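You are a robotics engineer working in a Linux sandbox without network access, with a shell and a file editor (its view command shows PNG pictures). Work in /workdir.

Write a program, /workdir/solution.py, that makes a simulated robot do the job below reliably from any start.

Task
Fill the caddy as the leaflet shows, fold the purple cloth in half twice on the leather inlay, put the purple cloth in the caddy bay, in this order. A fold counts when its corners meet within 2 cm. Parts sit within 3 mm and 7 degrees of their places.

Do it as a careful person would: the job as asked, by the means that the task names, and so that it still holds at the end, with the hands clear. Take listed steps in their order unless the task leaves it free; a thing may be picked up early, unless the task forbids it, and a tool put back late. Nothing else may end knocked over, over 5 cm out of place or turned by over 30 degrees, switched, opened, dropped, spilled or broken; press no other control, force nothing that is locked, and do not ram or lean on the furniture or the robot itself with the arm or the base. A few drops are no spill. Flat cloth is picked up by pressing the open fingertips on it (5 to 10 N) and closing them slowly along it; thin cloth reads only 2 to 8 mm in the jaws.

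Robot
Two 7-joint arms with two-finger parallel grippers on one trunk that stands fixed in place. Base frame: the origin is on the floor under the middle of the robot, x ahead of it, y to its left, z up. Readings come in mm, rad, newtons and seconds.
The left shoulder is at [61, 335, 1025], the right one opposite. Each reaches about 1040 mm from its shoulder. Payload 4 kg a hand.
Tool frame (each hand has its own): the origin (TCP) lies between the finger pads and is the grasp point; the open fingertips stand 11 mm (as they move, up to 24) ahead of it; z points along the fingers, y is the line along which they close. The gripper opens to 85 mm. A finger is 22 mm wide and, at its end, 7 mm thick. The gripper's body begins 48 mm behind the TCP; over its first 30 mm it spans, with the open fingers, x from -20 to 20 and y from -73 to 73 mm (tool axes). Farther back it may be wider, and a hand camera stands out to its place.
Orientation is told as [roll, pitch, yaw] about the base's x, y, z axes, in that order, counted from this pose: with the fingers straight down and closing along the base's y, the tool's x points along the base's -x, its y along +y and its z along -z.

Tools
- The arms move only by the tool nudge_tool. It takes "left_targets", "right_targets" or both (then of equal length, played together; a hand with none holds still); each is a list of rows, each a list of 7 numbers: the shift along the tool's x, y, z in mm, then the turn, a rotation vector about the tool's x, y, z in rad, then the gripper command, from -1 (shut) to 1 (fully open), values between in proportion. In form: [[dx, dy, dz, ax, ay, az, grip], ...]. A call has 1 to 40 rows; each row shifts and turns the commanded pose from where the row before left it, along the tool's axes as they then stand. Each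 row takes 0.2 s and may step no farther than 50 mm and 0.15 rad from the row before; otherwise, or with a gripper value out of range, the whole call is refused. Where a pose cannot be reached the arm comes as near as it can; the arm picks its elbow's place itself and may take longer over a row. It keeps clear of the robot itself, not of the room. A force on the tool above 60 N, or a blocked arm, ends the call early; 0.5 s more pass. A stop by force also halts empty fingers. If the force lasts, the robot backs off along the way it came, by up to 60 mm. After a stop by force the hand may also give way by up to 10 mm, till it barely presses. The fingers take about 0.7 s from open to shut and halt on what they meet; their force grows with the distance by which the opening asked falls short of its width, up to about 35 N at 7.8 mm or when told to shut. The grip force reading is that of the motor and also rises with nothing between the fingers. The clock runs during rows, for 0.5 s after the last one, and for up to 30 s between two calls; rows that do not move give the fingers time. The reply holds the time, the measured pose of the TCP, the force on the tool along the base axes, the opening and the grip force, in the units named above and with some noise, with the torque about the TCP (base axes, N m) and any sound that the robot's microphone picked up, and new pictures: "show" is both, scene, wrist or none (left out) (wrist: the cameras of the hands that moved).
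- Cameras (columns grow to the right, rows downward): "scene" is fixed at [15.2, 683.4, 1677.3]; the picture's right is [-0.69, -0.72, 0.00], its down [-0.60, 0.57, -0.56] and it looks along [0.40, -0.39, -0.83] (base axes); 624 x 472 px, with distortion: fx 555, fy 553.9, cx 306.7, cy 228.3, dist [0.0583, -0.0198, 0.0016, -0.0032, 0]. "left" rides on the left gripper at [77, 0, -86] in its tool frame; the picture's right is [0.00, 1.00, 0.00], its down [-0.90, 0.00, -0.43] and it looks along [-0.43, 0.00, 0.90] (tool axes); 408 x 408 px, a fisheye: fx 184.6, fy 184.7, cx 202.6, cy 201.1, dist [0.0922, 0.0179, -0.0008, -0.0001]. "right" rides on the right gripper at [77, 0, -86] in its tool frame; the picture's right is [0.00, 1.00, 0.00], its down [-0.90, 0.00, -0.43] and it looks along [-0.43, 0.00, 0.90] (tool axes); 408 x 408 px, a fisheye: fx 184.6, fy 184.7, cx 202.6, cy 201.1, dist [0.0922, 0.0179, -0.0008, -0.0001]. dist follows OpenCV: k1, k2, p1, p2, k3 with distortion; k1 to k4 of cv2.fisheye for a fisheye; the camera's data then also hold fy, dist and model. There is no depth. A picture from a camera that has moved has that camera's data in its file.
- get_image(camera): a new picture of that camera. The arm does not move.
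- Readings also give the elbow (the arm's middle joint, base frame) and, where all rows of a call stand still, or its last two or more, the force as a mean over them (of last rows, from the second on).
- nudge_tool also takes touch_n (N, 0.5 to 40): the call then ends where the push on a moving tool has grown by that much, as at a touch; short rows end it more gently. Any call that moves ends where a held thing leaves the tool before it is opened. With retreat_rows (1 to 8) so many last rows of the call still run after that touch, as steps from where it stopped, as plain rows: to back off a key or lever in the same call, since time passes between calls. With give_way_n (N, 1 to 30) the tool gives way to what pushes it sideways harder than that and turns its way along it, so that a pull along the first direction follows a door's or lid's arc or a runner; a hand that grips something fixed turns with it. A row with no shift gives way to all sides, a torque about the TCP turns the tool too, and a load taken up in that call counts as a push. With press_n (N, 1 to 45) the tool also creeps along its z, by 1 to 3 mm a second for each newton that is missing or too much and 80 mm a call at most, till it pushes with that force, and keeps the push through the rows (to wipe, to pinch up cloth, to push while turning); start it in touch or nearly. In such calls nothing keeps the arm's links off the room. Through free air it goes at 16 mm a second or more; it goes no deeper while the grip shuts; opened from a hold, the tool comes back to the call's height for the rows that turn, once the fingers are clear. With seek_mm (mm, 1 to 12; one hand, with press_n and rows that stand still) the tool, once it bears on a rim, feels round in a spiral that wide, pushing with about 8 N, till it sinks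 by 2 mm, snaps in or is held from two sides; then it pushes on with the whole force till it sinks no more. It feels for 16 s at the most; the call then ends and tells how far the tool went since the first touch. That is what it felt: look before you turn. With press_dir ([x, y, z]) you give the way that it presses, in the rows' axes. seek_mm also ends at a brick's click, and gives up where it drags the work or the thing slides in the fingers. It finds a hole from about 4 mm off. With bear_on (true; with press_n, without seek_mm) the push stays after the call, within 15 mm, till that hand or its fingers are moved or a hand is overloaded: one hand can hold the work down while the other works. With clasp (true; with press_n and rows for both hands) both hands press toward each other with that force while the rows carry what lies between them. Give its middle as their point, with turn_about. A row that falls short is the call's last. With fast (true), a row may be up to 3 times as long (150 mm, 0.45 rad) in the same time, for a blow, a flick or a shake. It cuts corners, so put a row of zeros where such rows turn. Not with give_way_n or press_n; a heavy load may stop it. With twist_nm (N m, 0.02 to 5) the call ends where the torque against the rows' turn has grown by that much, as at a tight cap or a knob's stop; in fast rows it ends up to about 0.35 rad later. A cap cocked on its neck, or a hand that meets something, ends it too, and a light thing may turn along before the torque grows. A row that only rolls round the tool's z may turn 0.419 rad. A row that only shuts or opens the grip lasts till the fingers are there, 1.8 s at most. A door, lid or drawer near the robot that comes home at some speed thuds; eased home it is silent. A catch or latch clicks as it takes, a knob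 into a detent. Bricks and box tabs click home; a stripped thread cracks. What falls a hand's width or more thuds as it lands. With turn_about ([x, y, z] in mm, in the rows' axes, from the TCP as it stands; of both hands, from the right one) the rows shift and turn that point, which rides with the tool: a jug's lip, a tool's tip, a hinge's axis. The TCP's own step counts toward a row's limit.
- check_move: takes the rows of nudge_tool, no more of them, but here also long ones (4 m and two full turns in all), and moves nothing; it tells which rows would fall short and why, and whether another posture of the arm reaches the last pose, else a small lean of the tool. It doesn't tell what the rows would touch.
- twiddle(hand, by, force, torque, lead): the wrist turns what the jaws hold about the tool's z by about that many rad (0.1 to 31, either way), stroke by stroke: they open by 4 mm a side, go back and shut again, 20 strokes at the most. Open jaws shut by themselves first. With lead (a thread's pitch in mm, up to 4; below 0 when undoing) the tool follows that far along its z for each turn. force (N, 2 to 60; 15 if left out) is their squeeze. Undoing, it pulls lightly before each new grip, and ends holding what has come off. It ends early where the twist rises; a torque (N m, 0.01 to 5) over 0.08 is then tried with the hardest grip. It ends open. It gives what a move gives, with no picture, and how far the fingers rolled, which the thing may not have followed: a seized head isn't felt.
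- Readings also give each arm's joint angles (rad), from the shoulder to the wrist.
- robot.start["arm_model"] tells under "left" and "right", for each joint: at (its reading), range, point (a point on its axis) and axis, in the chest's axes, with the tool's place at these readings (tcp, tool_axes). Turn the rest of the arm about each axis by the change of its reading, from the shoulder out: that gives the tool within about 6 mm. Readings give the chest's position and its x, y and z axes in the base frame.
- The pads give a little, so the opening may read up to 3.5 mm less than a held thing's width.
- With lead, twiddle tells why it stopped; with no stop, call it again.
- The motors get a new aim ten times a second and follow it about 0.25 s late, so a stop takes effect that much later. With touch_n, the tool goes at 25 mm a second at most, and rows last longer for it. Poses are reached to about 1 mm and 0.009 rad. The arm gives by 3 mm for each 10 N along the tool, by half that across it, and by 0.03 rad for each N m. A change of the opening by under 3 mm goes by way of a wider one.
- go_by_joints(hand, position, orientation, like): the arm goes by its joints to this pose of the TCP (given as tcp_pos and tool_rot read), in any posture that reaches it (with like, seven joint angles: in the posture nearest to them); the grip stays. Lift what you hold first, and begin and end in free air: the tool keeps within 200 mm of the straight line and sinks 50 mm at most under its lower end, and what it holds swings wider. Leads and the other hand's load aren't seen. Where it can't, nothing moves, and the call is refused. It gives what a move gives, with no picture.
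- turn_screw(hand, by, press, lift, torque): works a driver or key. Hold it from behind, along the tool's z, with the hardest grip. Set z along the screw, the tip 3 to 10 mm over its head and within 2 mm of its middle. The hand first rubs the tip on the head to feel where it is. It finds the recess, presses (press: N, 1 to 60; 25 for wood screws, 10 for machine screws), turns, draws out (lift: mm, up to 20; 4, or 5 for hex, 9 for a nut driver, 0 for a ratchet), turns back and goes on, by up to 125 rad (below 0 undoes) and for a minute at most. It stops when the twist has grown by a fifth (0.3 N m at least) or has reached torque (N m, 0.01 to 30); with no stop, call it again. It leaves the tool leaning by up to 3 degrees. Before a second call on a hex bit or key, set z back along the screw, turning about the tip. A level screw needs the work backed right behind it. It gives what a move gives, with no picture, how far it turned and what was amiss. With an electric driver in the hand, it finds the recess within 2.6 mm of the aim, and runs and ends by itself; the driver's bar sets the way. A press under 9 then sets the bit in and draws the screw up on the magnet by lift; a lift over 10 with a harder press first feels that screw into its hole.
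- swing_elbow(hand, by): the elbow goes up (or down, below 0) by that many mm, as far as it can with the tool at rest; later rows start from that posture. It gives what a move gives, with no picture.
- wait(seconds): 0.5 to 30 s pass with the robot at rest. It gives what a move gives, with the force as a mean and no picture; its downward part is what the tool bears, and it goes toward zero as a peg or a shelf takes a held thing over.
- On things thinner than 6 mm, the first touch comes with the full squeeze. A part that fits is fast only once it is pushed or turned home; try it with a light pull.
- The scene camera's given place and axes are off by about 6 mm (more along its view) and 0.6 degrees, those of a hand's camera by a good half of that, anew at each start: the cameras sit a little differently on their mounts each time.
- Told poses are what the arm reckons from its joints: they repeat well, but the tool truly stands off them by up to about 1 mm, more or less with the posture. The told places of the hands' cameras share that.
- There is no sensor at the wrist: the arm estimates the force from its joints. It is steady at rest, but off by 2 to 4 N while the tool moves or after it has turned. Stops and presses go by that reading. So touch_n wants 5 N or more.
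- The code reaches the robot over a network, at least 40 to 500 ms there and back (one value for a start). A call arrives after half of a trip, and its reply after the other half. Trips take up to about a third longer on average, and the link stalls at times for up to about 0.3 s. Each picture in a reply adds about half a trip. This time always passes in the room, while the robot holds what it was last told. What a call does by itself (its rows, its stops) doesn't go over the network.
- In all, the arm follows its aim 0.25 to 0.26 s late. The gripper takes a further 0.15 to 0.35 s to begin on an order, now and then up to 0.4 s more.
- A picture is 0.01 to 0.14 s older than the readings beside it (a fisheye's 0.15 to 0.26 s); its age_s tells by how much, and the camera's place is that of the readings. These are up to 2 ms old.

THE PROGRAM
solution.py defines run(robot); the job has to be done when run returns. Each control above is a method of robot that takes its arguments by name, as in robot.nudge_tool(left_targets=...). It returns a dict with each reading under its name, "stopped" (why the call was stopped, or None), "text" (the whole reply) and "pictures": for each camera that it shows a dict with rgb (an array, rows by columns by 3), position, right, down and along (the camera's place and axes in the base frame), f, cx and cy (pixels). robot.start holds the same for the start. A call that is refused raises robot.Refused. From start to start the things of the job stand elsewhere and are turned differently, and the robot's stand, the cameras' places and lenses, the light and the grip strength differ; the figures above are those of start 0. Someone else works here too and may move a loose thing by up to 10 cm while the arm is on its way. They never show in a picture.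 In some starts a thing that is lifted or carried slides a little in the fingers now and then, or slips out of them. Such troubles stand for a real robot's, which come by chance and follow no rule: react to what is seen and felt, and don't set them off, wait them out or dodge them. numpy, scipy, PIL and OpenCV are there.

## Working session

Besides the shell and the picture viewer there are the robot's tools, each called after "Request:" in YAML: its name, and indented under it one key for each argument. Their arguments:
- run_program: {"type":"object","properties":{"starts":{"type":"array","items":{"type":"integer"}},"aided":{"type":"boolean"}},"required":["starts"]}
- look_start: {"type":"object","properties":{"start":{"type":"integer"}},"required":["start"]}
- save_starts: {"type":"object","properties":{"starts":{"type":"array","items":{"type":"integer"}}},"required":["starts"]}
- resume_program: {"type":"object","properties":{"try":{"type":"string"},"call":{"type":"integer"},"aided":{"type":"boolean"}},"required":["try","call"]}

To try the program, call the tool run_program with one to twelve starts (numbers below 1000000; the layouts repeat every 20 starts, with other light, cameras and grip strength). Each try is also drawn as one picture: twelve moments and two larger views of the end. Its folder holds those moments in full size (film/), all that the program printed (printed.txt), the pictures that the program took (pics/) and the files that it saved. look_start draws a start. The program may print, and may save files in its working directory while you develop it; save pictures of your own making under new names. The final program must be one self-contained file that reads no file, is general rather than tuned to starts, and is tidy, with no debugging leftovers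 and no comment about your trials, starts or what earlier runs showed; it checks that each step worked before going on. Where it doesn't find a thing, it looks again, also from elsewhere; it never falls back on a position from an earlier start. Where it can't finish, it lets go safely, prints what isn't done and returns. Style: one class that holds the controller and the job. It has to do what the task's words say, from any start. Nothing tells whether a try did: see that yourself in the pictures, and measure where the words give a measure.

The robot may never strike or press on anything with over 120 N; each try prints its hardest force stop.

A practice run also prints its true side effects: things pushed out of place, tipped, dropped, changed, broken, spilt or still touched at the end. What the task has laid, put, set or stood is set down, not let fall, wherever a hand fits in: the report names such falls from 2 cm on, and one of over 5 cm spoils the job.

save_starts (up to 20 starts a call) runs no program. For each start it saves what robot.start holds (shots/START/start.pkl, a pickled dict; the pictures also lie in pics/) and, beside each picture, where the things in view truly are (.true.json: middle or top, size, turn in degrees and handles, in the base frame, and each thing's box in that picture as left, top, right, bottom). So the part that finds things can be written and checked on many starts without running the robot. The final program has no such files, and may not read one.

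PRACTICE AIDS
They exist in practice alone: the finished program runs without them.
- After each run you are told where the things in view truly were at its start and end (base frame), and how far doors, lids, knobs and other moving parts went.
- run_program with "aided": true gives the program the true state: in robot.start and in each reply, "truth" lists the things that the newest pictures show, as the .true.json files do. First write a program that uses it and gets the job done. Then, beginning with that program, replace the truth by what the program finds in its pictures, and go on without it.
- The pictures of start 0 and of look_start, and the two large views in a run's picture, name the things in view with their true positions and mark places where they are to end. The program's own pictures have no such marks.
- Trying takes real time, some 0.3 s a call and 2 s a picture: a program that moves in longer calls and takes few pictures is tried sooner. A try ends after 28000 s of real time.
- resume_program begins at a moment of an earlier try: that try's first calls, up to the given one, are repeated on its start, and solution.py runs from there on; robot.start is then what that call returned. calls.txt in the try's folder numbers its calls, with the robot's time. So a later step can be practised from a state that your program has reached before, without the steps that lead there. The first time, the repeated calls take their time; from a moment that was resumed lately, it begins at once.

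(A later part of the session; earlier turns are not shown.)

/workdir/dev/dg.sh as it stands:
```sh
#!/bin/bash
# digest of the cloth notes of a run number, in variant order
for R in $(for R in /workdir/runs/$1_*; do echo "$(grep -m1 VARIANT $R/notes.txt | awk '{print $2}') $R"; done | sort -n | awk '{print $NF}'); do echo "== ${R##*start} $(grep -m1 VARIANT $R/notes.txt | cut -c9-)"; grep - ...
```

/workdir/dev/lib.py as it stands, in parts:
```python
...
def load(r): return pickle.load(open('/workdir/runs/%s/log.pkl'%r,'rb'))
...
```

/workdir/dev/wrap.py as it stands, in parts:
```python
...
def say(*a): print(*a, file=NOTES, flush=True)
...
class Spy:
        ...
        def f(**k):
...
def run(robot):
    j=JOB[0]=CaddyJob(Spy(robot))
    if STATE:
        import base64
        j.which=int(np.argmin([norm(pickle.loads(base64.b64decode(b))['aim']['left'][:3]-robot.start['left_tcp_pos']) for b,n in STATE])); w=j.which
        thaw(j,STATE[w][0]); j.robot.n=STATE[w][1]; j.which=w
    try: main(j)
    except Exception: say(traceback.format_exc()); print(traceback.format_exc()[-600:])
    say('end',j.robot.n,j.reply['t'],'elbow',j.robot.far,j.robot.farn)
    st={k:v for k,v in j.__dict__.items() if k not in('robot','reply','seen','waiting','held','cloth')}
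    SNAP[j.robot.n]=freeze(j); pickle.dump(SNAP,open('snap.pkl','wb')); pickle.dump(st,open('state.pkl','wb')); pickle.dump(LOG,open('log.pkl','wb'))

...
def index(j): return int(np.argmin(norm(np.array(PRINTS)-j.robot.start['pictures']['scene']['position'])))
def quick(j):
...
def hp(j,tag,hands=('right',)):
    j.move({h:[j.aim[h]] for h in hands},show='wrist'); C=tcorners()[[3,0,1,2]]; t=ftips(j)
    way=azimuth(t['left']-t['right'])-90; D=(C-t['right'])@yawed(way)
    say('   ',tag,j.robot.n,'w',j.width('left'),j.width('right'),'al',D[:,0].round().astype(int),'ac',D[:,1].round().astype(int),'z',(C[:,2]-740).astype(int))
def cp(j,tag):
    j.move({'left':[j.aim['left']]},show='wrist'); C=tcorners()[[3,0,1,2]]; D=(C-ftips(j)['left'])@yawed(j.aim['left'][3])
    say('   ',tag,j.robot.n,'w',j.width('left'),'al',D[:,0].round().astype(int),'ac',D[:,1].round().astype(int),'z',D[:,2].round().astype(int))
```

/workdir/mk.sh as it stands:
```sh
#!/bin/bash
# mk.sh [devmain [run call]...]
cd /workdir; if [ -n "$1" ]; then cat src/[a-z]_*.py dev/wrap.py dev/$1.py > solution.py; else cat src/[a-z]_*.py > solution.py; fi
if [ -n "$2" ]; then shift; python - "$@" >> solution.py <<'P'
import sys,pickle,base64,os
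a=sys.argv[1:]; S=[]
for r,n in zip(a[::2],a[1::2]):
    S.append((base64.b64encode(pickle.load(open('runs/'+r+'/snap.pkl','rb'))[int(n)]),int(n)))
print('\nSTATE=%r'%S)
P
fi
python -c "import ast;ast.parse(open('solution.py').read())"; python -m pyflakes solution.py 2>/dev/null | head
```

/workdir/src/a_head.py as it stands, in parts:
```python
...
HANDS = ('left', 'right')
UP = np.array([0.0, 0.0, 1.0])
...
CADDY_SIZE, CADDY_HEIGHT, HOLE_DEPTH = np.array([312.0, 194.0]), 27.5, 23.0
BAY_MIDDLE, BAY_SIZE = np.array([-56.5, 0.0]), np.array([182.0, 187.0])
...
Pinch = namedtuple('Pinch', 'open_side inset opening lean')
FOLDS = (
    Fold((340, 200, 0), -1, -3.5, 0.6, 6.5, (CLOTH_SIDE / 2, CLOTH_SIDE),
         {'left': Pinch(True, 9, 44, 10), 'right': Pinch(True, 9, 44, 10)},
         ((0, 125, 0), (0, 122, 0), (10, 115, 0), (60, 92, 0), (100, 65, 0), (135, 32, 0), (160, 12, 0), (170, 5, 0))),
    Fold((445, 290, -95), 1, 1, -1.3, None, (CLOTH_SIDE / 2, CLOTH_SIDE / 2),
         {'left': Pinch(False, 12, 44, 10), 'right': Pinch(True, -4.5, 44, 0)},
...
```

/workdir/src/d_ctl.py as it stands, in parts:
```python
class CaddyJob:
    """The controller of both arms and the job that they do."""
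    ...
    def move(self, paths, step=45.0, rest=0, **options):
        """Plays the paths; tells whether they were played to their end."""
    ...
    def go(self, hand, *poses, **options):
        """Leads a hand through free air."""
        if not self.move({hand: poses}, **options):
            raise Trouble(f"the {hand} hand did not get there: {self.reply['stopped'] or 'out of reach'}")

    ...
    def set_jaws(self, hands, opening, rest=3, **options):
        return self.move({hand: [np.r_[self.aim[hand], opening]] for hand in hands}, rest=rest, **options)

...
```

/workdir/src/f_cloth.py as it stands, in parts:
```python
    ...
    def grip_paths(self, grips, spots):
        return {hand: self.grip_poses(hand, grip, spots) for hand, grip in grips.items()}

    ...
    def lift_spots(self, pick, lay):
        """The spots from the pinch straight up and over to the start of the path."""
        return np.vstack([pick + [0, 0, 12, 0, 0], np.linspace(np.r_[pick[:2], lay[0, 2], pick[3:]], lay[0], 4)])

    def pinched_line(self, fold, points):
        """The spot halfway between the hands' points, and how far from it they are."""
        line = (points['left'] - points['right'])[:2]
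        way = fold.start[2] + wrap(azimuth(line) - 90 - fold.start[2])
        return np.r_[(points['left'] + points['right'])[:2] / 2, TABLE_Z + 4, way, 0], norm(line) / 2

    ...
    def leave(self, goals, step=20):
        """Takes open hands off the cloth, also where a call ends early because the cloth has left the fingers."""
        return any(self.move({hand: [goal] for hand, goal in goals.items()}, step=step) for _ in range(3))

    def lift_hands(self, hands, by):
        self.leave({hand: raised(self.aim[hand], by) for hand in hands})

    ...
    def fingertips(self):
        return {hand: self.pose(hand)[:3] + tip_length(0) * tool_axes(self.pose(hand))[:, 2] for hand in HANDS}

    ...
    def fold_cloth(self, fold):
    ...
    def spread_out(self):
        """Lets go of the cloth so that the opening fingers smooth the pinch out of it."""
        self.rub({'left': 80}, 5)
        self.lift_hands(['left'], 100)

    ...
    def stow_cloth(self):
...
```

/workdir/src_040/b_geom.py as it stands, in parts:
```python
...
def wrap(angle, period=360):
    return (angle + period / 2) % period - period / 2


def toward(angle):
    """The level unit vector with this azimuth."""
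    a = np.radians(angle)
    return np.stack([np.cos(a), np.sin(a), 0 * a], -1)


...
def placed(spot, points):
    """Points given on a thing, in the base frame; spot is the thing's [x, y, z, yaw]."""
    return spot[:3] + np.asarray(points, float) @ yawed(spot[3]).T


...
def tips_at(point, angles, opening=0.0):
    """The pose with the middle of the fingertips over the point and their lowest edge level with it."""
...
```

```bash
cd /workdir; sed -i '/^PRINTS=/d' dev/wrap.py; python - <<'E' >> dev/wrap.py
import pickle
S=range(301,522,20)
print('PRINTS=',[[round(float(x),1) for x in pickle.load(open('shots/%d/start.pkl'%s,'rb'))['pictures']['scene']['position']] for s in S])
E
sed -i 's/print(traceback.format_exc()\[-600:\])/print(traceback.format_exc()[-100:])/' dev/wrap.py
cat > dev/m27.py <<'E'
def lay(self, fold, grips, lay):
    two=fold.cameras>0
    pick, half = self.pinched_line(fold, self.fingertips())
    grips = {hand: grip._replace(across=np.sign(grip.across) * (half - 0.5)) for hand, grip in grips.items()}
    self.move(self.grip_paths(grips, self.lift_spots(pick, lay)), step=15, rest=2); hp(self,'hang')
    self.move(self.grip_paths(grips, lay[1:]), step=15)
    if not two: hp(self,'laid')
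    self.set_jaws(HANDS, 24)
    slant = max(0.77,np.sin(np.radians(lay[-1, 4]))) * toward(lay[-1, 3])
    for ahead, up in ((32, 25), (52, 70)):
        spot = lay[-1] + [*(ahead * slant + up * UP), 0, -up * lay[-1, 4] / 250]
        self.leave({hand: poses[0] for hand, poses in self.grip_paths(grips, spot).items()}, step=12)
def carry_cloth(self, ahead, aside):
    heading = self.aim['left'][3]
    heading += wrap(self.caddy[3] - heading, 90)
    bay = np.r_[placed(self.caddy, [*BAY_MIDDLE, -HOLE_DEPTH]),heading]
    path = [tips_at(placed(bay, [ahead, aside+a, z]), [heading, 0, 0]) for a,z in ((-58,125),(-58,85),(-54,62),(4,18),(0,11))]
    cp(self,'c0'); self.lift_hands(['left'], 130)
    self.go('left', path[0], step=20, rest=2)
    self.go('left', *path[1:3], step=12); cp(self,'c62')
    self.go('left', *path[3:], step=10); cp(self,'cdown')
    self.spread_out()
CaddyJob.carry_cloth=carry_cloth; CaddyJob.lay=lay
def scaled(f,W):
    k=(125-W/2)/103; path=np.array(f.path,float); path[:,0]*=k; path[:-1,1]*=k; return path
def main(j):
    global CARRY_GRIPS
    i=index(j); W=(80,62)[i%2]; A=(15,15,10)[i%3]; say('VARIANT',i,W,A)
    CARRY_GRIPS=((10,A),(10,A-4),(10,A+2))
    quick(j)
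    old=CaddyJob.has_cloth; CaddyJob.has_cloth=lambda s,h,least=0.7,most=14: old(s,h,least,most)
    j.fold_cloth(FOLDS[0]._replace(pinches={h:Pinch(True,11,W,10) for h in HANDS},path=scaled(FOLDS[0],W),leeway=None))
    j.fold_cloth(FOLDS[1]._replace(pinches={'left':Pinch(False,12,80,10),'right':Pinch(True,13,80,10)},path=scaled(FOLDS[1],80)))
    CaddyJob.has_cloth=old
    j.stow_cloth()
E
./mk.sh m27
```

```text
(no output)
```

Request:
run_program:
  starts: [301,321,341,361,381,401,421,441,461,481,501,521]
  aided: true

```text
start 301: the program ran to its end; ended at 411 s after 164 calls; force stops 0; side effects: none; picture: runs/086_start301/film.png
truly, at the start (base frame, mm): silver dip jar middle [315.0, 94.0, 765.0], turned -146.0 degrees; polish bottle middle [469.0, 126.0, 781.0], turned 57.0 degrees; rinse bottle middle [457.0, -129.0, 777.0], turned 115.0 degrees; rouge stick middle [281.0, -82.0, 773.0], turned -134.0 degrees; swab tube middle [557.0, -22.0, 776.0], turned 141.0 degrees; wax stick middle [341.0, -49.0, 774.0], turned -45.0 degrees; dusting brush middle [375.0, -237.0, 776.0], turned 149.0 degrees; purple cloth middle [422.0, 228.0, 740.0], its own corners [[294.0, 359.0, 741.0], [289.0, 110.0, 740.0], [542.0, 103.0, 741.0], [546.0, 352.0, 742.0]], 100% lying open; leather inlay top [420.0, 230.0, 740.0], turned -90.0 degrees; caddy bay top [359.0, 520.0, 745.0], turned -90.0 degrees; caddy middle [415.0, 520.0, 754.0], turned -90.0 degrees; grey goods tray middle [415.0, -44.0, 745.0], turned -90.0 degrees; silver care set leaflet middle [764.0, 305.0, 873.0], turned -85.0 degrees
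truly, at the end (base frame, mm): silver dip jar middle [540.0, 580.0, 770.0], turned 136.0 degrees; polish bottle middle [542.0, 516.0, 785.0], turned -1.0 degrees; rinse bottle middle [457.0, -129.0, 777.0], turned 115.0 degrees; rouge stick middle [281.0, -82.0, 773.0], turned -134.0 degrees; swab tube middle [557.0, -22.0, 776.0], turned 141.0 degrees; wax stick middle [341.0, -49.0, 774.0], turned -45.0 degrees; dusting brush middle [375.0, -237.0, 776.0], turned 149.0 degrees; purple cloth middle [371.0, 518.0, 753.0], its own corners [[320.0, 584.0, 748.0], [324.0, 557.0, 746.0], [327.0, 585.0, 746.0], [319.0, 579.0, 746.0]], 23% lying open; leather inlay top [420.0, 230.0, 740.0], turned -90.0 degrees; caddy bay top [358.0, 520.0, 745.0], turned -90.0 degrees; caddy middle [415.0, 520.0, 754.0], turned -90.0 degrees

start 321: the program ran to its end; ended at 348 s after 131 calls; force stops 0; side effects: none; picture: runs/086_start321/film.png
truly, at the start (base frame, mm): silver dip jar middle [315.0, 94.0, 765.0], turned -146.0 degrees; polish bottle middle [469.0, 127.0, 781.0], turned 57.0 degrees; rinse bottle middle [457.0, -129.0, 777.0], turned 115.0 degrees; rouge stick middle [281.0, -82.0, 773.0], turned -134.0 degrees; swab tube middle [557.0, -22.0, 776.0], turned 141.0 degrees; wax stick middle [341.0, -49.0, 774.0], turned -45.0 degrees; dusting brush middle [376.0, -237.0, 776.0], turned 149.0 degrees; purple cloth middle [421.0, 229.0, 740.0], its own corners [[294.0, 359.0, 741.0], [289.0, 110.0, 740.0], [542.0, 103.0, 741.0], [546.0, 352.0, 742.0]], 100% lying open; leather inlay top [420.0, 230.0, 740.0], turned -90.0 degrees; caddy bay top [358.0, 520.0, 745.0], turned -90.0 degrees; grey goods tray middle [415.0, -44.0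, 745.0], turned -90.0 degrees; caddy middle [415.0, 520.0, 754.0], turned -90.0 degrees; silver care set leaflet middle [764.0, 306.0, 873.0], turned -85.0 degrees
truly, at the end (base frame, mm): silver dip jar middle [540.0, 580.0, 770.0], turned -151.0 degrees; polish bottle middle [541.0, 517.0, 785.0], turned -1.0 degrees; rinse bottle middle [457.0, -129.0, 777.0], turned 115.0 degrees; rouge stick middle [281.0, -82.0, 773.0], turned -134.0 degrees; swab tube middle [557.0, -22.0, 776.0], turned 141.0 degrees; wax stick middle [341.0, -49.0, 774.0], turned -45.0 degrees; dusting brush middle [376.0, -237.0, 776.0], turned 149.0 degrees; purple cloth middle [359.0, 516.0, 754.0], its own corners [[324.0, 581.0, 749.0], [309.0, 562.0, 746.0], [313.0, 581.0, 746.0], [311.0, 584.0, 746.0]], 24% lying open; leather inlay top [420.0, 230.0, 740.0], turned -90.0 degrees; caddy bay top [358.0, 520.0, 745.0], turned -90.0 degrees; caddy middle [415.0, 520.0, 754.0], turned -90.0 degrees

start 341: the program ran to its end; ended at 354 s after 153 calls; force stops 0; side effects: none; picture: runs/086_start341/film.png
truly, at the start (base frame, mm): silver dip jar middle [315.0, 94.0, 765.0], turned -146.0 degrees; polish bottle middle [469.0, 127.0, 781.0], turned 57.0 degrees; rinse bottle middle [457.0, -129.0, 777.0], turned 115.0 degrees; rouge stick middle [281.0, -82.0, 773.0], turned -134.0 degrees; swab tube middle [557.0, -22.0, 776.0], turned 141.0 degrees; wax stick middle [341.0, -49.0, 774.0], turned -45.0 degrees; dusting brush middle [376.0, -237.0, 776.0], turned 149.0 degrees; purple cloth middle [421.0, 229.0, 740.0], its own corners [[294.0, 359.0, 741.0], [289.0, 110.0, 740.0], [542.0, 103.0, 741.0], [546.0, 352.0, 742.0]], 100% lying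 open; leather inlay top [420.0, 230.0, 740.0], turned -90.0 degrees; caddy bay top [358.0, 520.0, 745.0], turned -90.0 degrees; caddy middle [415.0, 520.0, 754.0], turned -90.0 degrees; grey goods tray middle [415.0, -44.0, 745.0], turned -90.0 degrees; silver care set leaflet middle [764.0, 306.0, 873.0], turned -85.0 degrees
truly, at the end (base frame, mm): silver dip jar middle [540.0, 580.0, 770.0], turned -164.0 degrees; polish bottle middle [541.0, 516.0, 785.0], turned -1.0 degrees; rinse bottle middle [457.0, -129.0, 777.0], turned 115.0 degrees; rouge stick middle [281.0, -82.0, 773.0], turned -134.0 degrees; swab tube middle [557.0, -22.0, 776.0], turned 141.0 degrees; wax stick middle [341.0, -49.0, 774.0], turned -45.0 degrees; dusting brush middle [376.0, -237.0, 776.0], turned 149.0 degrees; purple cloth middle [354.0, 516.0, 754.0], its own corners [[301.0, 586.0, 746.0], [288.0, 538.0, 746.0], [308.0, 568.0, 746.0], [286.0, 566.0, 746.0]], 26% lying open; leather inlay top [420.0, 230.0, 740.0], turned -90.0 degrees; caddy bay top [358.0, 520.0, 745.0], turned -90.0 degrees; caddy middle [415.0, 520.0, 754.0], turned -90.0 degrees

start 361: the program ran to its end; ended at 374 s after 156 calls; force stops 0; side effects: none; picture: runs/086_start361/film.png
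truly, at the start (base frame, mm): silver dip jar middle [315.0, 94.0, 765.0], turned -146.0 degrees; polish bottle middle [469.0, 126.0, 781.0], turned 57.0 degrees; rinse bottle middle [457.0, -129.0, 777.0], turned 115.0 degrees; rouge stick middle [281.0, -82.0, 773.0], turned -134.0 degrees; swab tube middle [557.0, -22.0, 776.0], turned 141.0 degrees; wax stick middle [341.0, -49.0, 774.0], turned -45.0 degrees; dusting brush middle [375.0, -237.0, 776.0], turned 149.0 degrees; purple cloth middle [422.0, 228.0, 740.0], its own corners [[294.0, 359.0, 741.0], [289.0, 110.0, 740.0], [542.0, 103.0, 741.0], [546.0, 352.0, 742.0]], 100% lying open; leather inlay top [420.0, 230.0, 740.0], turned -90.0 degrees; caddy bay top [359.0, 520.0, 745.0], turned -90.0 degrees; caddy middle [415.0, 520.0, 754.0], turned -90.0 degrees; grey goods tray middle [415.0, -44.0, 745.0], turned -90.0 degrees; silver care set leaflet middle [764.0, 305.0, 873.0], turned -85.0 degrees
truly, at the end (base frame, mm): silver dip jar middle [539.0, 580.0, 770.0], turned -151.0 degrees; polish bottle middle [541.0, 517.0, 785.0], turned -1.0 degrees; rinse bottle middle [457.0, -129.0, 777.0], turned 115.0 degrees; rouge stick middle [281.0, -82.0, 773.0], turned -134.0 degrees; swab tube middle [557.0, -22.0, 776.0], turned 141.0 degrees; wax stick middle [341.0, -49.0, 774.0], turned -45.0 degrees; dusting brush middle [375.0, -237.0, 776.0], turned 149.0 degrees; purple cloth middle [351.0, 522.0, 762.0], its own corners [[338.0, 595.0, 746.0], [313.0, 534.0, 746.0], [280.0, 550.0, 753.0], [311.0, 585.0, 746.0]], 20% lying open; leather inlay top [420.0, 230.0, 740.0], turned -90.0 degrees; caddy bay top [359.0, 520.0, 745.0], turned -90.0 degrees; caddy middle [415.0, 520.0, 754.0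], turned -90.0 degrees

start 381: the program ran to its end; ended at 287 s after 128 calls; force stops 0; side effects: none; picture: runs/086_start381/film.png
truly, at the start (base frame, mm): silver dip jar middle [315.0, 94.0, 765.0], turned -146.0 degrees; polish bottle middle [469.0, 126.0, 781.0], turned 57.0 degrees; rinse bottle middle [457.0, -129.0, 777.0], turned 115.0 degrees; rouge stick middle [281.0, -82.0, 773.0], turned -134.0 degrees; swab tube middle [557.0, -22.0, 776.0], turned 141.0 degrees; wax stick middle [341.0, -49.0, 774.0], turned -45.0 degrees; dusting brush middle [375.0, -237.0, 776.0], turned 149.0 degrees; purple cloth middle [422.0, 228.0, 740.0], its own corners [[294.0, 359.0, 741.0], [289.0, 110.0, 740.0], [542.0, 103.0, 741.0], [546.0, 352.0, 742.0]], 100% lying open; leather inlay top [420.0, 230.0, 740.0], turned -90.0 degrees; caddy bay top [359.0, 520.0, 745.0], turned -90.0 degrees; caddy middle [415.0, 520.0, 754.0], turned -90.0 degrees; grey goods tray middle [415.0, -44.0, 745.0], turned -90.0 degrees; silver care set leaflet middle [764.0, 305.0, 873.0], turned -85.0 degrees
truly, at the end (base frame, mm): silver dip jar middle [539.0, 580.0, 770.0], turned -151.0 degrees; polish bottle middle [541.0, 517.0, 785.0], turned -1.0 degrees; rinse bottle middle [457.0, -129.0, 777.0], turned 115.0 degrees; rouge stick middle [281.0, -82.0, 773.0], turned -134.0 degrees; swab tube middle [557.0, -22.0, 776.0], turned 141.0 degrees; wax stick middle [341.0, -49.0, 774.0], turned -45.0 degrees; dusting brush middle [375.0, -237.0, 776.0], turned 149.0 degrees; purple cloth middle [363.0, 515.0, 750.0], its own corners [[307.0, 593.0, 746.0], [297.0, 540.0, 746.0], [330.0, 577.0, 746.0], [286.0, 570.0, 746.0]], 30% lying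 open; leather inlay top [420.0, 230.0, 740.0], turned -90.0 degrees; caddy bay top [359.0, 520.0, 745.0], turned -90.0 degrees; caddy middle [415.0, 520.0, 754.0], turned -90.0 degrees

start 401: the program ran to its end; ended at 312 s after 132 calls; force stops 0; side effects: none; picture: runs/086_start401/film.png
truly, at the start (base frame, mm): silver dip jar middle [315.0, 94.0, 765.0], turned -146.0 degrees; polish bottle middle [469.0, 126.0, 781.0], turned 57.0 degrees; rinse bottle middle [457.0, -129.0, 777.0], turned 115.0 degrees; rouge stick middle [281.0, -82.0, 773.0], turned -134.0 degrees; swab tube middle [557.0, -22.0, 776.0], turned 141.0 degrees; wax stick middle [341.0, -49.0, 774.0], turned -45.0 degrees; dusting brush middle [375.0, -237.0, 776.0], turned 149.0 degrees; purple cloth middle [422.0, 228.0, 740.0], its own corners [[294.0, 359.0, 741.0], [289.0, 110.0, 740.0], [542.0, 103.0, 741.0], [546.0, 352.0, 742.0]], 100% lying open; leather inlay top [420.0, 230.0, 740.0], turned -90.0 degrees; caddy bay top [359.0, 520.0, 745.0], turned -90.0 degrees; caddy middle [415.0, 520.0, 754.0], turned -90.0 degrees; grey goods tray middle [415.0, -44.0, 745.0], turned -90.0 degrees; silver care set leaflet middle [764.0, 305.0, 873.0], turned -85.0 degrees
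truly, at the end (base frame, mm): silver dip jar middle [539.0, 580.0, 770.0], turned -151.0 degrees; polish bottle middle [542.0, 517.0, 785.0], turned 5.0 degrees; rinse bottle middle [457.0, -129.0, 777.0], turned 115.0 degrees; rouge stick middle [281.0, -82.0, 773.0], turned -134.0 degrees; swab tube middle [557.0, -22.0, 776.0], turned 141.0 degrees; wax stick middle [341.0, -49.0, 774.0], turned -45.0 degrees; dusting brush middle [375.0, -237.0, 776.0], turned 149.0 degrees; purple cloth middle [364.0, 522.0, 752.0], its own corners [[306.0, 577.0, 747.0], [326.0, 575.0, 746.0], [315.0, 584.0, 746.0], [296.0, 579.0, 746.0]], 26% lying open; leather inlay top [420.0, 230.0, 740.0], turned -90.0 degrees; caddy bay top [359.0, 520.0, 745.0], turned -90.0 degrees; caddy middle [415.0, 520.0, 754.0], turned -90.0 degrees

start 421: the program ran to its end; ended at 305 s after 143 calls; force stops 0; side effects: none; picture: runs/086_start421/film.png
truly, at the start (base frame, mm): silver dip jar middle [315.0, 94.0, 765.0], turned -146.0 degrees; polish bottle middle [469.0, 126.0, 781.0], turned 57.0 degrees; rinse bottle middle [457.0, -129.0, 777.0], turned 115.0 degrees; rouge stick middle [281.0, -82.0, 773.0], turned -134.0 degrees; swab tube middle [557.0, -22.0, 776.0], turned 141.0 degrees; wax stick middle [341.0, -49.0, 774.0], turned -45.0 degrees; dusting brush middle [375.0, -237.0, 776.0], turned 149.0 degrees; purple cloth middle [422.0, 228.0, 740.0], its own corners [[294.0, 359.0, 741.0], [289.0, 110.0, 740.0], [542.0, 103.0, 741.0], [546.0, 352.0, 742.0]], 100% lying open; leather inlay top [420.0, 230.0, 740.0], turned -90.0 degrees; caddy bay top [359.0, 520.0, 745.0], turned -90.0 degrees; grey goods tray middle [415.0, -44.0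, 745.0], turned -90.0 degrees; caddy middle [415.0, 520.0, 754.0], turned -90.0 degrees; silver care set leaflet middle [764.0, 305.0, 873.0], turned -85.0 degrees
truly, at the end (base frame, mm): silver dip jar middle [539.0, 580.0, 770.0], turned -152.0 degrees; rinse bottle middle [457.0, -129.0, 777.0], turned 115.0 degrees; rouge stick middle [281.0, -82.0, 773.0], turned -134.0 degrees; swab tube middle [557.0, -22.0, 776.0], turned 141.0 degrees; wax stick middle [341.0, -49.0, 774.0], turned -45.0 degrees; dusting brush middle [375.0, -237.0, 776.0], turned 149.0 degrees; purple cloth middle [353.0, 517.0, 753.0], its own corners [[292.0, 581.0, 748.0], [302.0, 564.0, 746.0], [308.0, 579.0, 746.0], [302.0, 580.0, 746.0]], 23% lying open; leather inlay top [420.0, 230.0, 740.0], turned -90.0 degrees; caddy bay top [359.0, 520.0, 745.0], turned -90.0 degrees; caddy middle [415.0, 520.0, 754.0], turned -90.0 degrees

start 441: the program ran to its end; ended at 282 s after 128 calls; force stops 0; side effects: none; picture: runs/086_start441/film.png
truly, at the start (base frame, mm): silver dip jar middle [315.0, 94.0, 765.0], turned -146.0 degrees; polish bottle middle [469.0, 126.0, 781.0], turned 57.0 degrees; rinse bottle middle [457.0, -129.0, 777.0], turned 115.0 degrees; rouge stick middle [281.0, -82.0, 773.0], turned -134.0 degrees; swab tube middle [557.0, -22.0, 776.0], turned 141.0 degrees; wax stick middle [341.0, -49.0, 774.0], turned -45.0 degrees; dusting brush middle [375.0, -237.0, 776.0], turned 149.0 degrees; purple cloth middle [422.0, 228.0, 740.0], its own corners [[294.0, 359.0, 741.0], [289.0, 110.0, 740.0], [542.0, 103.0, 741.0], [546.0, 352.0, 742.0]], 100% lying open; leather inlay top [420.0, 230.0, 740.0], turned -90.0 degrees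; caddy bay top [359.0, 520.0, 745.0], turned -90.0 degrees; grey goods tray middle [415.0, -44.0, 745.0], turned -90.0 degrees; caddy middle [415.0, 520.0, 754.0], turned -90.0 degrees; silver care set leaflet middle [764.0, 305.0, 873.0], turned -85.0 degrees
truly, at the end (base frame, mm): silver dip jar middle [540.0, 579.0, 770.0], turned -151.0 degrees; polish bottle middle [541.0, 517.0, 785.0], turned 0.0 degrees; rinse bottle middle [457.0, -129.0, 777.0], turned 115.0 degrees; rouge stick middle [281.0, -82.0, 773.0], turned -134.0 degrees; swab tube middle [557.0, -22.0, 776.0], turned 141.0 degrees; wax stick middle [341.0, -49.0, 774.0], turned -45.0 degrees; dusting brush middle [375.0, -237.0, 776.0], turned 149.0 degrees; purple cloth middle [359.0, 523.0, 750.0], its own corners [[310.0, 581.0, 750.0], [309.0, 573.0, 746.0], [294.0, 580.0, 746.0], [294.0, 584.0, 747.0]], 28% lying open; leather inlay top [420.0, 230.0, 740.0], turned -90.0 degrees; caddy bay top [358.0, 520.0, 745.0], turned -90.0 degrees; caddy middle [415.0, 520.0, 754.0], turned -90.0 degrees

start 461: the program ran to its end; ended at 348 s after 137 calls; force stops 0; side effects: none; picture: runs/086_start461/film.png
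truly, at the start (base frame, mm): silver dip jar middle [315.0, 94.0, 765.0], turned -146.0 degrees; polish bottle middle [469.0, 126.0, 781.0], turned 57.0 degrees; rinse bottle middle [457.0, -129.0, 777.0], turned 115.0 degrees; rouge stick middle [281.0, -82.0, 773.0], turned -134.0 degrees; swab tube middle [557.0, -22.0, 776.0], turned 141.0 degrees; wax stick middle [341.0, -49.0, 774.0], turned -45.0 degrees; dusting brush middle [375.0, -237.0, 776.0], turned 149.0 degrees; purple cloth middle [422.0, 228.0, 740.0], its own corners [[294.0, 359.0, 741.0], [289.0, 110.0, 740.0], [542.0, 103.0, 741.0], [546.0, 352.0, 742.0]], 100% lying open; leather inlay top [420.0, 230.0, 740.0], turned -90.0 degrees; caddy bay top [359.0, 520.0, 745.0], turned -90.0 degrees; caddy middle [415.0, 520.0, 754.0], turned -90.0 degrees; grey goods tray middle [415.0, -44.0, 745.0], turned -90.0 degrees; silver care set leaflet middle [764.0, 305.0, 873.0], turned -85.0 degrees
truly, at the end (base frame, mm): silver dip jar middle [539.0, 580.0, 770.0], turned -151.0 degrees; polish bottle middle [542.0, 516.0, 785.0], turned 0.0 degrees; rinse bottle middle [457.0, -129.0, 777.0], turned 115.0 degrees; rouge stick middle [281.0, -82.0, 773.0], turned -134.0 degrees; swab tube middle [557.0, -22.0, 776.0], turned 141.0 degrees; wax stick middle [341.0, -49.0, 774.0], turned -45.0 degrees; dusting brush middle [375.0, -237.0, 776.0], turned 149.0 degrees; purple cloth middle [355.0, 520.0, 755.0], its own corners [[321.0, 589.0, 746.0], [308.0, 552.0, 746.0], [305.0, 583.0, 746.0], [287.0, 563.0, 746.0]], 24% lying open; leather inlay top [420.0, 230.0, 740.0], turned -90.0 degrees; caddy bay top [359.0, 520.0, 745.0], turned -90.0 degrees; caddy middle [415.0, 520.0, 754.0],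 turned -90.0 degrees

start 481: the program ran to its end; ended at 319 s after 134 calls; force stops 0; side effects: none; picture: runs/086_start481/film.png
truly, at the start (base frame, mm): silver dip jar middle [315.0, 94.0, 765.0], turned -146.0 degrees; polish bottle middle [469.0, 127.0, 781.0], turned 57.0 degrees; rinse bottle middle [457.0, -129.0, 777.0], turned 115.0 degrees; rouge stick middle [281.0, -82.0, 773.0], turned -134.0 degrees; swab tube middle [557.0, -22.0, 776.0], turned 141.0 degrees; wax stick middle [341.0, -49.0, 774.0], turned -45.0 degrees; dusting brush middle [376.0, -237.0, 776.0], turned 149.0 degrees; purple cloth middle [421.0, 229.0, 740.0], its own corners [[294.0, 359.0, 741.0], [289.0, 110.0, 740.0], [542.0, 103.0, 741.0], [546.0, 352.0, 742.0]], 100% lying open; leather inlay top [420.0, 230.0, 740.0], turned -90.0 degrees; caddy bay top [358.0, 520.0, 745.0], turned -90.0 degrees; caddy middle [415.0, 520.0, 754.0], turned -90.0 degrees; grey goods tray middle [415.0, -44.0, 745.0], turned -90.0 degrees; silver care set leaflet middle [764.0, 306.0, 873.0], turned -85.0 degrees
truly, at the end (base frame, mm): silver dip jar middle [538.0, 580.0, 770.0], turned -152.0 degrees; polish bottle middle [541.0, 517.0, 785.0], turned -1.0 degrees; rinse bottle middle [457.0, -129.0, 777.0], turned 115.0 degrees; rouge stick middle [281.0, -82.0, 773.0], turned -134.0 degrees; swab tube middle [557.0, -22.0, 776.0], turned 141.0 degrees; wax stick middle [341.0, -49.0, 774.0], turned -45.0 degrees; dusting brush middle [376.0, -237.0, 776.0], turned 149.0 degrees; purple cloth middle [368.0, 520.0, 751.0], its own corners [[305.0, 580.0, 749.0], [319.0, 578.0, 746.0], [319.0, 578.0, 747.0], [318.0, 586.0, 747.0]], 25% lying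 open; leather inlay top [420.0, 230.0, 740.0], turned -90.0 degrees; caddy bay top [358.0, 520.0, 745.0], turned -90.0 degrees; caddy middle [415.0, 520.0, 754.0], turned -90.0 degrees

start 501: the program ran to its end; ended at 285 s after 112 calls; force stops 0; side effects: none; picture: runs/086_start501/film.png
truly, at the start (base frame, mm): silver dip jar middle [315.0, 94.0, 765.0], turned -146.0 degrees; polish bottle middle [469.0, 127.0, 781.0], turned 57.0 degrees; rinse bottle middle [457.0, -129.0, 777.0], turned 115.0 degrees; rouge stick middle [281.0, -82.0, 773.0], turned -134.0 degrees; swab tube middle [557.0, -22.0, 776.0], turned 141.0 degrees; wax stick middle [341.0, -49.0, 774.0], turned -45.0 degrees; dusting brush middle [376.0, -237.0, 776.0], turned 149.0 degrees; purple cloth middle [421.0, 229.0, 740.0], its own corners [[294.0, 359.0, 741.0], [289.0, 110.0, 740.0], [542.0, 103.0, 741.0], [546.0, 352.0, 742.0]], 100% lying open; leather inlay top [420.0, 230.0, 740.0], turned -90.0 degrees; caddy bay top [358.0, 520.0, 745.0], turned -90.0 degrees; caddy middle [415.0, 520.0, 754.0], turned -90.0 degrees; grey goods tray middle [415.0, -44.0, 745.0], turned -90.0 degrees; silver care set leaflet middle [764.0, 306.0, 873.0], turned -85.0 degrees
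truly, at the end (base frame, mm): polish bottle middle [542.0, 517.0, 785.0], turned -1.0 degrees; rinse bottle middle [457.0, -129.0, 777.0], turned 115.0 degrees; rouge stick middle [281.0, -82.0, 773.0], turned -134.0 degrees; swab tube middle [557.0, -22.0, 776.0], turned 141.0 degrees; wax stick middle [341.0, -49.0, 774.0], turned -45.0 degrees; dusting brush middle [376.0, -237.0, 776.0], turned 149.0 degrees; purple cloth middle [414.0, 204.0, 748.0], its own corners [[389.0, 298.0, 741.0], [380.0, 235.0, 741.0], [380.0, 273.0, 741.0], [363.0, 267.0, 741.0]], 29% lying open; leather inlay top [420.0, 230.0, 740.0], turned -90.0 degrees; caddy bay top [358.0, 520.0, 745.0], turned -90.0 degrees; grey goods tray middle [415.0, -44.0, 745.0], turned -90.0 degrees; caddy middle [415.0, 520.0, 754.0], turned -90.0 degrees; silver care set leaflet middle [764.0, 306.0, 873.0], turned -85.0 degrees
('the cloth does not lie folded in half')
<run_path>.Trouble: the cloth does not lie folded in half

start 521: the program ran to its end; ended at 299 s after 139 calls; force stops 0; side effects: none; picture: runs/086_start521/film.png
truly, at the start (base frame, mm): silver dip jar middle [315.0, 94.0, 765.0], turned -146.0 degrees; polish bottle middle [469.0, 126.0, 781.0], turned 57.0 degrees; rinse bottle middle [457.0, -129.0, 777.0], turned 115.0 degrees; rouge stick middle [281.0, -82.0, 773.0], turned -134.0 degrees; swab tube middle [557.0, -22.0, 776.0], turned 141.0 degrees; wax stick middle [341.0, -49.0, 774.0], turned -45.0 degrees; dusting brush middle [375.0, -237.0, 776.0], turned 149.0 degrees; purple cloth middle [422.0, 228.0, 740.0], its own corners [[294.0, 359.0, 741.0], [289.0, 110.0, 740.0], [542.0, 103.0, 741.0], [546.0, 352.0, 742.0]],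 100% lying open; leather inlay top [420.0, 230.0, 740.0], turned -90.0 degrees; caddy bay top [359.0, 520.0, 745.0], turned -90.0 degrees; grey goods tray middle [415.0, -44.0, 745.0], turned -90.0 degrees; caddy middle [415.0, 520.0, 754.0], turned -90.0 degrees
truly, at the end (base frame, mm): silver dip jar middle [539.0, 580.0, 770.0], turned -151.0 degrees; polish bottle middle [542.0, 516.0, 785.0], turned -1.0 degrees; rinse bottle middle [457.0, -129.0, 777.0], turned 115.0 degrees; rouge stick middle [281.0, -82.0, 773.0], turned -134.0 degrees; swab tube middle [557.0, -22.0, 776.0], turned 141.0 degrees; wax stick middle [341.0, -49.0, 774.0], turned -45.0 degrees; dusting brush middle [375.0, -237.0, 776.0], turned 149.0 degrees; purple cloth middle [351.0, 515.0, 755.0], its own corners [[317.0, 590.0, 746.0], [299.0, 553.0, 746.0], [312.0, 575.0, 746.0], [294.0, 576.0, 746.0]], 25% lying open; leather inlay top [420.0, 230.0, 740.0], turned -90.0 degrees; caddy bay top [358.0, 520.0, 745.0], turned -90.0 degrees; caddy middle [415.0, 520.0, 754.0], turned -90.0 degrees
```

```bash
cd /workdir; sed -i 's/|across \\\[2\[345\]//' dev/dg.sh; N=$(ls runs | tail -1 | cut -c1-3); echo $N; dev/dg.sh $N | sed -E 's/(pk pinched.*al \[[^]]*\]) ac \[2[2345].*/\1/; s/ z \[[0-4] [0-4] [0-4] [0-4]\]//'
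```

```text
086
== 301 0 80 15
 pk pinched 95 w 3.6 3.6 al [-71 -89 96 89]
 hang 97 w 2.4 2.8 al [19 -29 -4 -2] ac [241 248 1 -5] z [17 28 5 3]
 laid 99 w 2.8 3.2 al [-78 -74 -93 -89] ac [241 249 -1 -5]
cloth 108 size [118 260] strip L [-4 -8 -1] R [4 -4 -1]
 pk pinched 119 w 3.2 3.2 al [-95 79 93 -88] ac [1 0 1 -1]
 hang 121 w 3.2 2.8 al [-15 -29 11 9] ac [-2 -3 3 0] z [17 19 25 14]
cloth 131 size [117 132] SPREAD 20 al [-4 -1 13 -7] ac [-1 -7 6 2]
 c0 140 w 6.4 al [-69 -59 -51 -72] ac [-48 -54 -39 -43] z [-1 2 -1 -1]
 c62 144 w 3.6 al [-69 -67 -54 -75] ac [-10 -14 -5 6] z [-51 -45 -54 -51]
 cdown 146 w 3.6 al [-68 -66 -50 -76] ac [-48 -46 -43 -44] z [-10 -6 -10 -10]
cloth 152 size [105 132] SPREAD 28 al [-4 -6 19 -9] ac [-4 0 1 3] z [6 8 6 6]
cloth 158 size [112 133] SPREAD 29 al [-4 -6 20 -10] ac [-4 -1 2 3] z [6 8 6 6]
cloth 164 size [114 132] SPREAD 28 al [-3 -8 19 -9] ac [-4 -3 3 4] z [6 8 6 6]
== 321 1 62 15
 pk pinched 73 w 1.9 8.4 al [-94 -93 102 102]
 hang 75 w 1.9 7.9 al [8 2 -8 34] ac [239 240 -3 -7] z [1 19 21 1]
 laid 77 w 1.9 7.9 al [-104 -90 -91 -113] ac [241 239 -7 -8]
cloth 86 size [140 255] strip L [-12 2 -1] R [-21 -1 -1]
 pk pinched 99 w 3.1 1.9 al [-99 100 92 -91] ac [12 28 -4 -12]
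 hang 101 w 3.1 1.9 al [-16 -17 16 0] ac [-6 15 31 7] z [15 19 22 11]
cloth 111 size [152 126] SPREAD 36 al [-3 -2 9 -4] ac [-17 2 16 -1]
 c0 121 w 4.3 al [-66 -58 -49 -65] ac [-40 -32 -30 -43] z [-1 12 -2 -1]
 c62 125 w 4.3 al [-70 -55 -51 -69] ac [-29 -32 -18 -26] z [-21 12 -39 -26]
 cdown 127 w 4.3 al [-71 -54 -52 -71] ac [-33 -32 -39 -34] z [-9 9 -10 -10]
cloth 131 size [135 128] SPREAD 24 al [-7 -5 15 -4] ac [-4 9 -4 -2] z [6 9 6 6]
== 341 2 80 10
 pk pinched 95 w 2.0 2.8 al [-68 -77 92 100]
 hang 97 w 2.0 2.8 al [19 -9 -21 10] ac [237 251 6 -9] z [1 38 18 5]
 laid 99 w 2.0 2.8 al [-91 -72 -93 -86] ac [236 251 2 -11]
cloth 108 size [123 264] strip L [-19 -15 0] R [7 -12 0]
 pk pinched 121 w 8.4 3.2 al [-110 74 85 -88] ac [9 -11 -6 -14]
 hang 123 w 3.2 3.2 al [-8 -15 5 2] ac [-4 31 2 18] z [14 3 31 15]
cloth 133 size [136 142] SPREAD 41 al [0 -20 21 -1] ac [-13 1 -1 12]
 c0 143 w 3.6 al [-42 -50 -30 -46] ac [-65 -56 -50 -42] z [-1 9 0 -1]
 c62 147 w 3.6 al [-44 -66 -22 -49] ac [-32 -31 -12 -7] z [-54 -35 -56 -41]
 cdown 149 w 3.6 al [-47 -67 -23 -53] ac [-59 -43 -51 -35] z [-10 -10 -9 -10]
cloth 153 size [121 139] SPREAD 50 al [-2 -21 26 -3] ac [-10 7 -9 12] z [6 6 6 6]
== 361 3 62 15
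 pk pinched 71 w 2.3 2.3 al [-95 -93 72 103]
 hang 73 w 2.3 2.3 al [19 8 -7 10] ac [228 242 -7 -18] z [1 18 18 16]
 laid 75 w 2.3 2.3 al [-106 -94 -91 -92] ac [228 241 -9 -21]
cloth 84 size [132 258] strip L [-13 -12 0] R [-2 -12 -1]
 pk pinched 97 w 4.7 8.8 al [-109 83 91 -90] ac [12 9 -9 -17]
 hang 99 w 3.9 8.3 al [-18 -18 -16 -20] ac [-11 16 -4 5] z [14 5 30 13]
cloth 109 size [132 141] SPREAD 41 al [-7 -13 23 -4] ac [-7 7 -4 4] z [5 18 1 14]
 STOP 120 283.1 nudge_tool 23.9
 tip_ridge 122 35 w 7.5
 tip_ridge 126 -35 w 3.6
 c0 127 w 3.6 al [-66 -67 -35 -63] ac [-45 -28 -52 -29] z [4 12 -3 10]
 c62 131 w 3.6 al [-67 -71 -17 -44] ac [-18 -20 -14 -23] z [-44 -17 -61 -61]
 cdown 133 w 3.6 al [-68 -71 -14 -35] ac [-44 -25 -56 -79] z [-10 -9 -10 -10]
cloth 139 size [130 132] SPREAD 70 al [-22 -24 36 10] ac [5 28 -8 -25] z [6 7 7 5]
 c0 146 w 6.5 al [-58 -80 -12 -26] ac [-47 -29 -27 -53] z [-1 8 -2 11]
 c62 150 w 4.4 al [-68 -80 -18 -26] ac [-26 -24 -17 -35] z [-21 5 -33 -47]
 cdown 152 w 4.4 al [-69 -80 -23 -31] ac [-30 -22 -24 -50] z [-10 5 -10 -1]
cloth 156 size [129 143] SPREAD 74 al [-18 -36 30 24] ac [-5 18 12 -24] z [6 6 6 13]
== 381 4 80 15
 pk pinched 71 w 2.0 2.0 al [-69 -81 91 106]
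 hang 73 w 2.0 2.0 al [30 21 -12 14] ac [230 250 6 -19] z [1 25 3 8]
 laid 75 w 2.0 2.0 al [-103 -73 -106 -91] ac [231 255 7 -19]
cloth 84 size [130 268] strip L [-23 -26 0] R [15 -25 0]
 pk pinched 98 w 3.2 7.2 al [-113 65 96 -82] ac [12 2 26 -21]
 hang 100 w 2.3 2.3 al [-6 -17 13 0] ac [-21 4 -8 13] z [21 2 48 12]
cloth 110 size [144 147] SPREAD 55 al [-3 -23 30 -5] ac [-19 5 -8 21]
 c0 118 w 4.4 al [-72 -68 -38 -69] ac [-55 -44 -47 -16] z [-1 2 -1 -1]
 c62 122 w 4.0 al [-64 -70 -37 -64] ac [-5 -23 -21 10] z [-55 -27 -53 -21]
 cdown 124 w 4.0 al [-76 -75 -43 -70] ac [-47 -34 -47 -4] z [-10 -10 -10 -10]
cloth 128 size [144 142] SPREAD 54 al [-1 -23 29 -5] ac [-19 3 -10 25] z [6 6 6 6]
== 401 5 62 10
 pk pinched 71 w 2.1 8.1 al [-96 -94 90 103]
 hang 73 w 2.1 2.1 al [2 -1 2 13] ac [233 240 -8 -14] z [4 18 22 14]
 laid 75 w 2.1 2.1 al [-106 -95 -86 -94] ac [231 237 -12 -18]
cloth 84 size [135 255] strip L [-10 -5 0] R [-7 -6 -1]
 pk pinched 97 w 4.5 2.1 al [-106 106 91 -86] ac [8 31 -3 -18]
 hang 99 w 3.3 2.1 al [-21 -18 9 -3] ac [-17 3 21 0] z [21 20 12 12]
cloth 109 size [149 135] SPREAD 43 al [2 3 0 -4] ac [-20 -6 23 3]
 STOP 119 277.4 nudge_tool 24.0
 tip_ridge 121 35 w 3.9
 c0 122 w 3.9 al [-62 -59 -68 -70] ac [-56 -36 -29 -44] z [-6 -4 -6 -6]
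 c62 126 w 3.9 al [-67 -63 -64 -71] ac [-17 -25 -7 -10] z [-48 -19 -39 -42]
 cdown 128 w 3.9 al [-64 -64 -62 -70] ac [-52 -30 -33 -39] z [-10 -7 -10 -10]
cloth 132 size [130 131] SPREAD 30 al [-1 1 5 -5] ac [-15 -5 15 5] z [6 7 6 6]
== 421 6 80 15
 pk pinched 77 w 2.4 2.9 al [-66 -91 91 88]
 hang 79 w 2.4 2.9 al [10 7 -28 6] ac [239 240 -3 -7] z [16 20 19 5]
 laid 81 w 2.4 3.2 al [-81 -69 -94 -87] ac [238 250 1 -8]
cloth 90 size [115 259] strip L [-3 -8 -1] R [7 -9 -1]
 pk pinched 103 w 5.1 2.4 al [-93 91 106 -75] ac [-2 6 30 -14]
 hang 105 w 2.9 2.4 al [-24 -28 28 8] ac [5 6 24 32] z [19 21 20 8]
cloth 115 size [132 127] SPREAD 28 al [-1 -4 7 -2] ac [-4 -13 13 4]
 c0 125 w 3.2 al [-64 -57 -53 -68] ac [-52 -51 -48 -45] z [-2 3 -2 -2]
 c62 129 w 2.9 al [-66 -58 -46 -66] ac [-19 -21 -10 -18] z [-45 -44 -56 -44]
 cdown 131 w 2.9 al [-68 -60 -50 -68] ac [-49 -50 -51 -44] z [-9 -7 -9 -9]
cloth 137 size [111 124] SPREAD 17 al [-4 -4 12 -4] ac [-1 -1 -1 3] z [6 7 6 6]
cloth 143 size [120 123] SPREAD 20 al [-4 -5 12 -3] ac [1 -9 1 7] z [6 8 6 6]
== 441 7 62 15
 pk pinched 73 w 2.4 2.4 al [-93 -91 98 104]
 hang 75 w 2.4 2.4 al [27 11 2 17] ac [230 240 -9 -17] z [1 18 16 14]
 laid 77 w 2.4 2.4 al [-106 -90 -91 -91] ac [231 240 -10 -18]
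cloth 86 size [135 256] strip L [-15 -9 -1] R [0 -9 -1]
 pk pinched 98 w 2.4 2.0 al [-107 97 90 -91] ac [21 15 -8 -6]
 hang 100 w 2.4 2.0 al [-11 -18 15 14] ac [-14 -1 11 -6] z [20 20 15 17]
cloth 110 size [144 130] SPREAD 22 al [-2 -1 4 -1] ac [-10 4 11 -4] z [1 5 1 1]
 c0 117 w 4.3 al [-59 -57 -57 -60] ac [-58 -42 -39 -54] z [-2 1 -2 -2]
 c62 121 w 4.3 al [-65 -63 -57 -61] ac [-16 -30 -3 -13] z [-51 -21 -42 -54]
 cdown 123 w 4.3 al [-67 -64 -58 -63] ac [-50 -33 -35 -50] z [-11 -8 -12 -11]
cloth 128 size [137 129] SPREAD 19 al [-4 -2 6 0] ac [-8 8 7 -8] z [7 10 6 6]
== 461 8 80 10
 pk pinched 77 w 5.2 3.5 al [-75 -79 92 104]
 hang 79 w 2.0 3.2 al [42 3 -8 10] ac [226 242 -3 -20] z [2 22 20 3]
 laid 81 w 2.0 3.2 al [-80 -77 -65 -84] ac [217 239 -8 -25] z [1 6 13 1]
cloth 90 size [132 265] strip L [-7 -21 -7] R [0 -20 -1]
 pk pinched 103 w 3.2 3.5 al [-106 78 95 -72]
 hang 105 w 3.2 3.2 al [-4 -18 7 10] ac [-16 35 6 4] z [28 7 30 11]
cloth 115 size [135 139] SPREAD 44 al [6 -17 17 -7] ac [-19 18 0 1]
 STOP 124 310.9 nudge_tool th: 24.4
 tip_ridge 126 35 w 4.9
 c0 127 w 4.9 al [-40 -77 -41 -61] ac [-58 -29 -36 -45] z [-5 -3 -5 -5]
 c62 131 w 4.9 al [-47 -77 -43 -65] ac [-22 -27 -14 -15] z [-46 -8 -34 -39]
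 cdown 133 w 4.9 al [-39 -77 -42 -65] ac [-58 -30 -35 -42] z [-10 -4 -10 -10]
cloth 137 size [130 137] SPREAD 43 al [9 -17 20 -11] ac [-18 16 3 0] z [6 6 6 6]
== 481 9 62 15
 pk pinched 76 w 2.9 2.5 al [-97 -94 93 78]
 hang 78 w 2.9 2.5 al [21 -22 1 2] ac [241 241 -7 -4] z [33 20 17 15]
 laid 80 w 2.9 2.5 al [-67 -96 -93 -91] ac [242 241 -10 -5]
cloth 89 size [118 258] strip L [21 -2 0] R [6 0 -1]
 pk pinched 102 w 3.6 3.2 al [-90 90 90 -88] ac [-22 -10 -4 -13]
 hang 104 w 3.6 3.2 al [-8 -23 6 4] ac [-5 -19 -10 -1] z [13 21 16 15]
cloth 114 size [123 129] SPREAD 16 al [-3 -1 3 1] ac [3 -10 0 6]
 c0 124 w 6.8 al [-71 -52 -65 -66] ac [-52 -58 -54 -50] z [0 2 -1 -1]
 c62 128 w 6.5 al [-72 -68 -61 -62] ac [-14 -21 -9 -9] z [-45 -35 -60 -51]
 cdown 130 w 6.5 al [-77 -73 -66 -68] ac [-42 -36 -50 -45] z [-9 -6 -9 -9]
cloth 134 size [121 133] SPREAD 14 al [-5 0 3 3] ac [3 -10 4 4] z [7 9 6 7]
== 501 10 80 15
 pk pinched 74 w 3.1 2.9 al [-68 -89 95 100]
 hang 76 w 1.9 2.9 al [43 7 5 4] ac [224 249 1 -18] z [1 28 7 6]
 laid 78 w 1.9 3.1 al [-90 -74 -93 -85] ac [218 249 0 -26]
cloth 87 size [121 269] strip L [-11 -28 0] R [9 -27 0]
 pk pinched 100 w 4.0 2.9 al [-120 57 92 -78] ac [20 -11 -1 -6]
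 hang 102 w 3.1 2.9 al [-17 -46 11 13] ac [-10 0 -1 -2] z [32 4 52 19]
cloth 112 size [129 160] SPREAD 64 al [1 -30 33 -5] ac [-15 11 2 2]
 try: main(j)
 j.fold_cloth(FOLDS[1]._replace(pinches={'left':Pinch(False,12,80,10),'right':Pinch(True,13,80,10)},path=scaled(FOLDS[1],80)))
 self.check_size(fold.size, lay[-1, 3])
 raise Trouble('the cloth does not lie folded in half')
== 521 11 62 10
 pk pinched 78 w 2.1 2.4 al [-93 -94 88 104]
 hang 80 w 2.1 2.4 al [4 1 -6 4] ac [232 242 -7 -16] z [4 18 17 15]
 laid 82 w 2.1 2.4 al [-106 -96 -93 -93] ac [230 239 -11 -19]
cloth 91 size [128 259] strip L [-11 -9 0] R [0 -9 -1]
 pk pinched 103 w 4.5 3.3 al [-102 79 91 -87] ac [12 3 11 1]
 hang 105 w 3.6 2.7 al [-20 -26 13 12] ac [10 37 16 19] z [13 5 28 12]
cloth 115 size [127 142] SPREAD 38 al [-3 -18 19 2] ac [-10 9 -2 2]
 STOP 126 267.5 nudge_tool ght_finger_force: 0.1
 tip_ridge 128 35 w 6.0
 c0 129 w 6.0 al [-68 -64 -47 -65] ac [-45 -44 -41 -27] z [-5 -4 -5 -5]
 c62 133 w 3.9 al [-66 -68 -44 -65] ac [-19 -33 -19 -14] z [-42 -17 -44 -25]
 cdown 135 w 3.9 al [-66 -70 -46 -66] ac [-44 -36 -38 -22] z [-12 -12 -12 -11]
cloth 139 size [126 136] SPREAD 41 al [-2 -17 21 -2] ac [-12 10 -5 6] z [6 6 6 6]
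```

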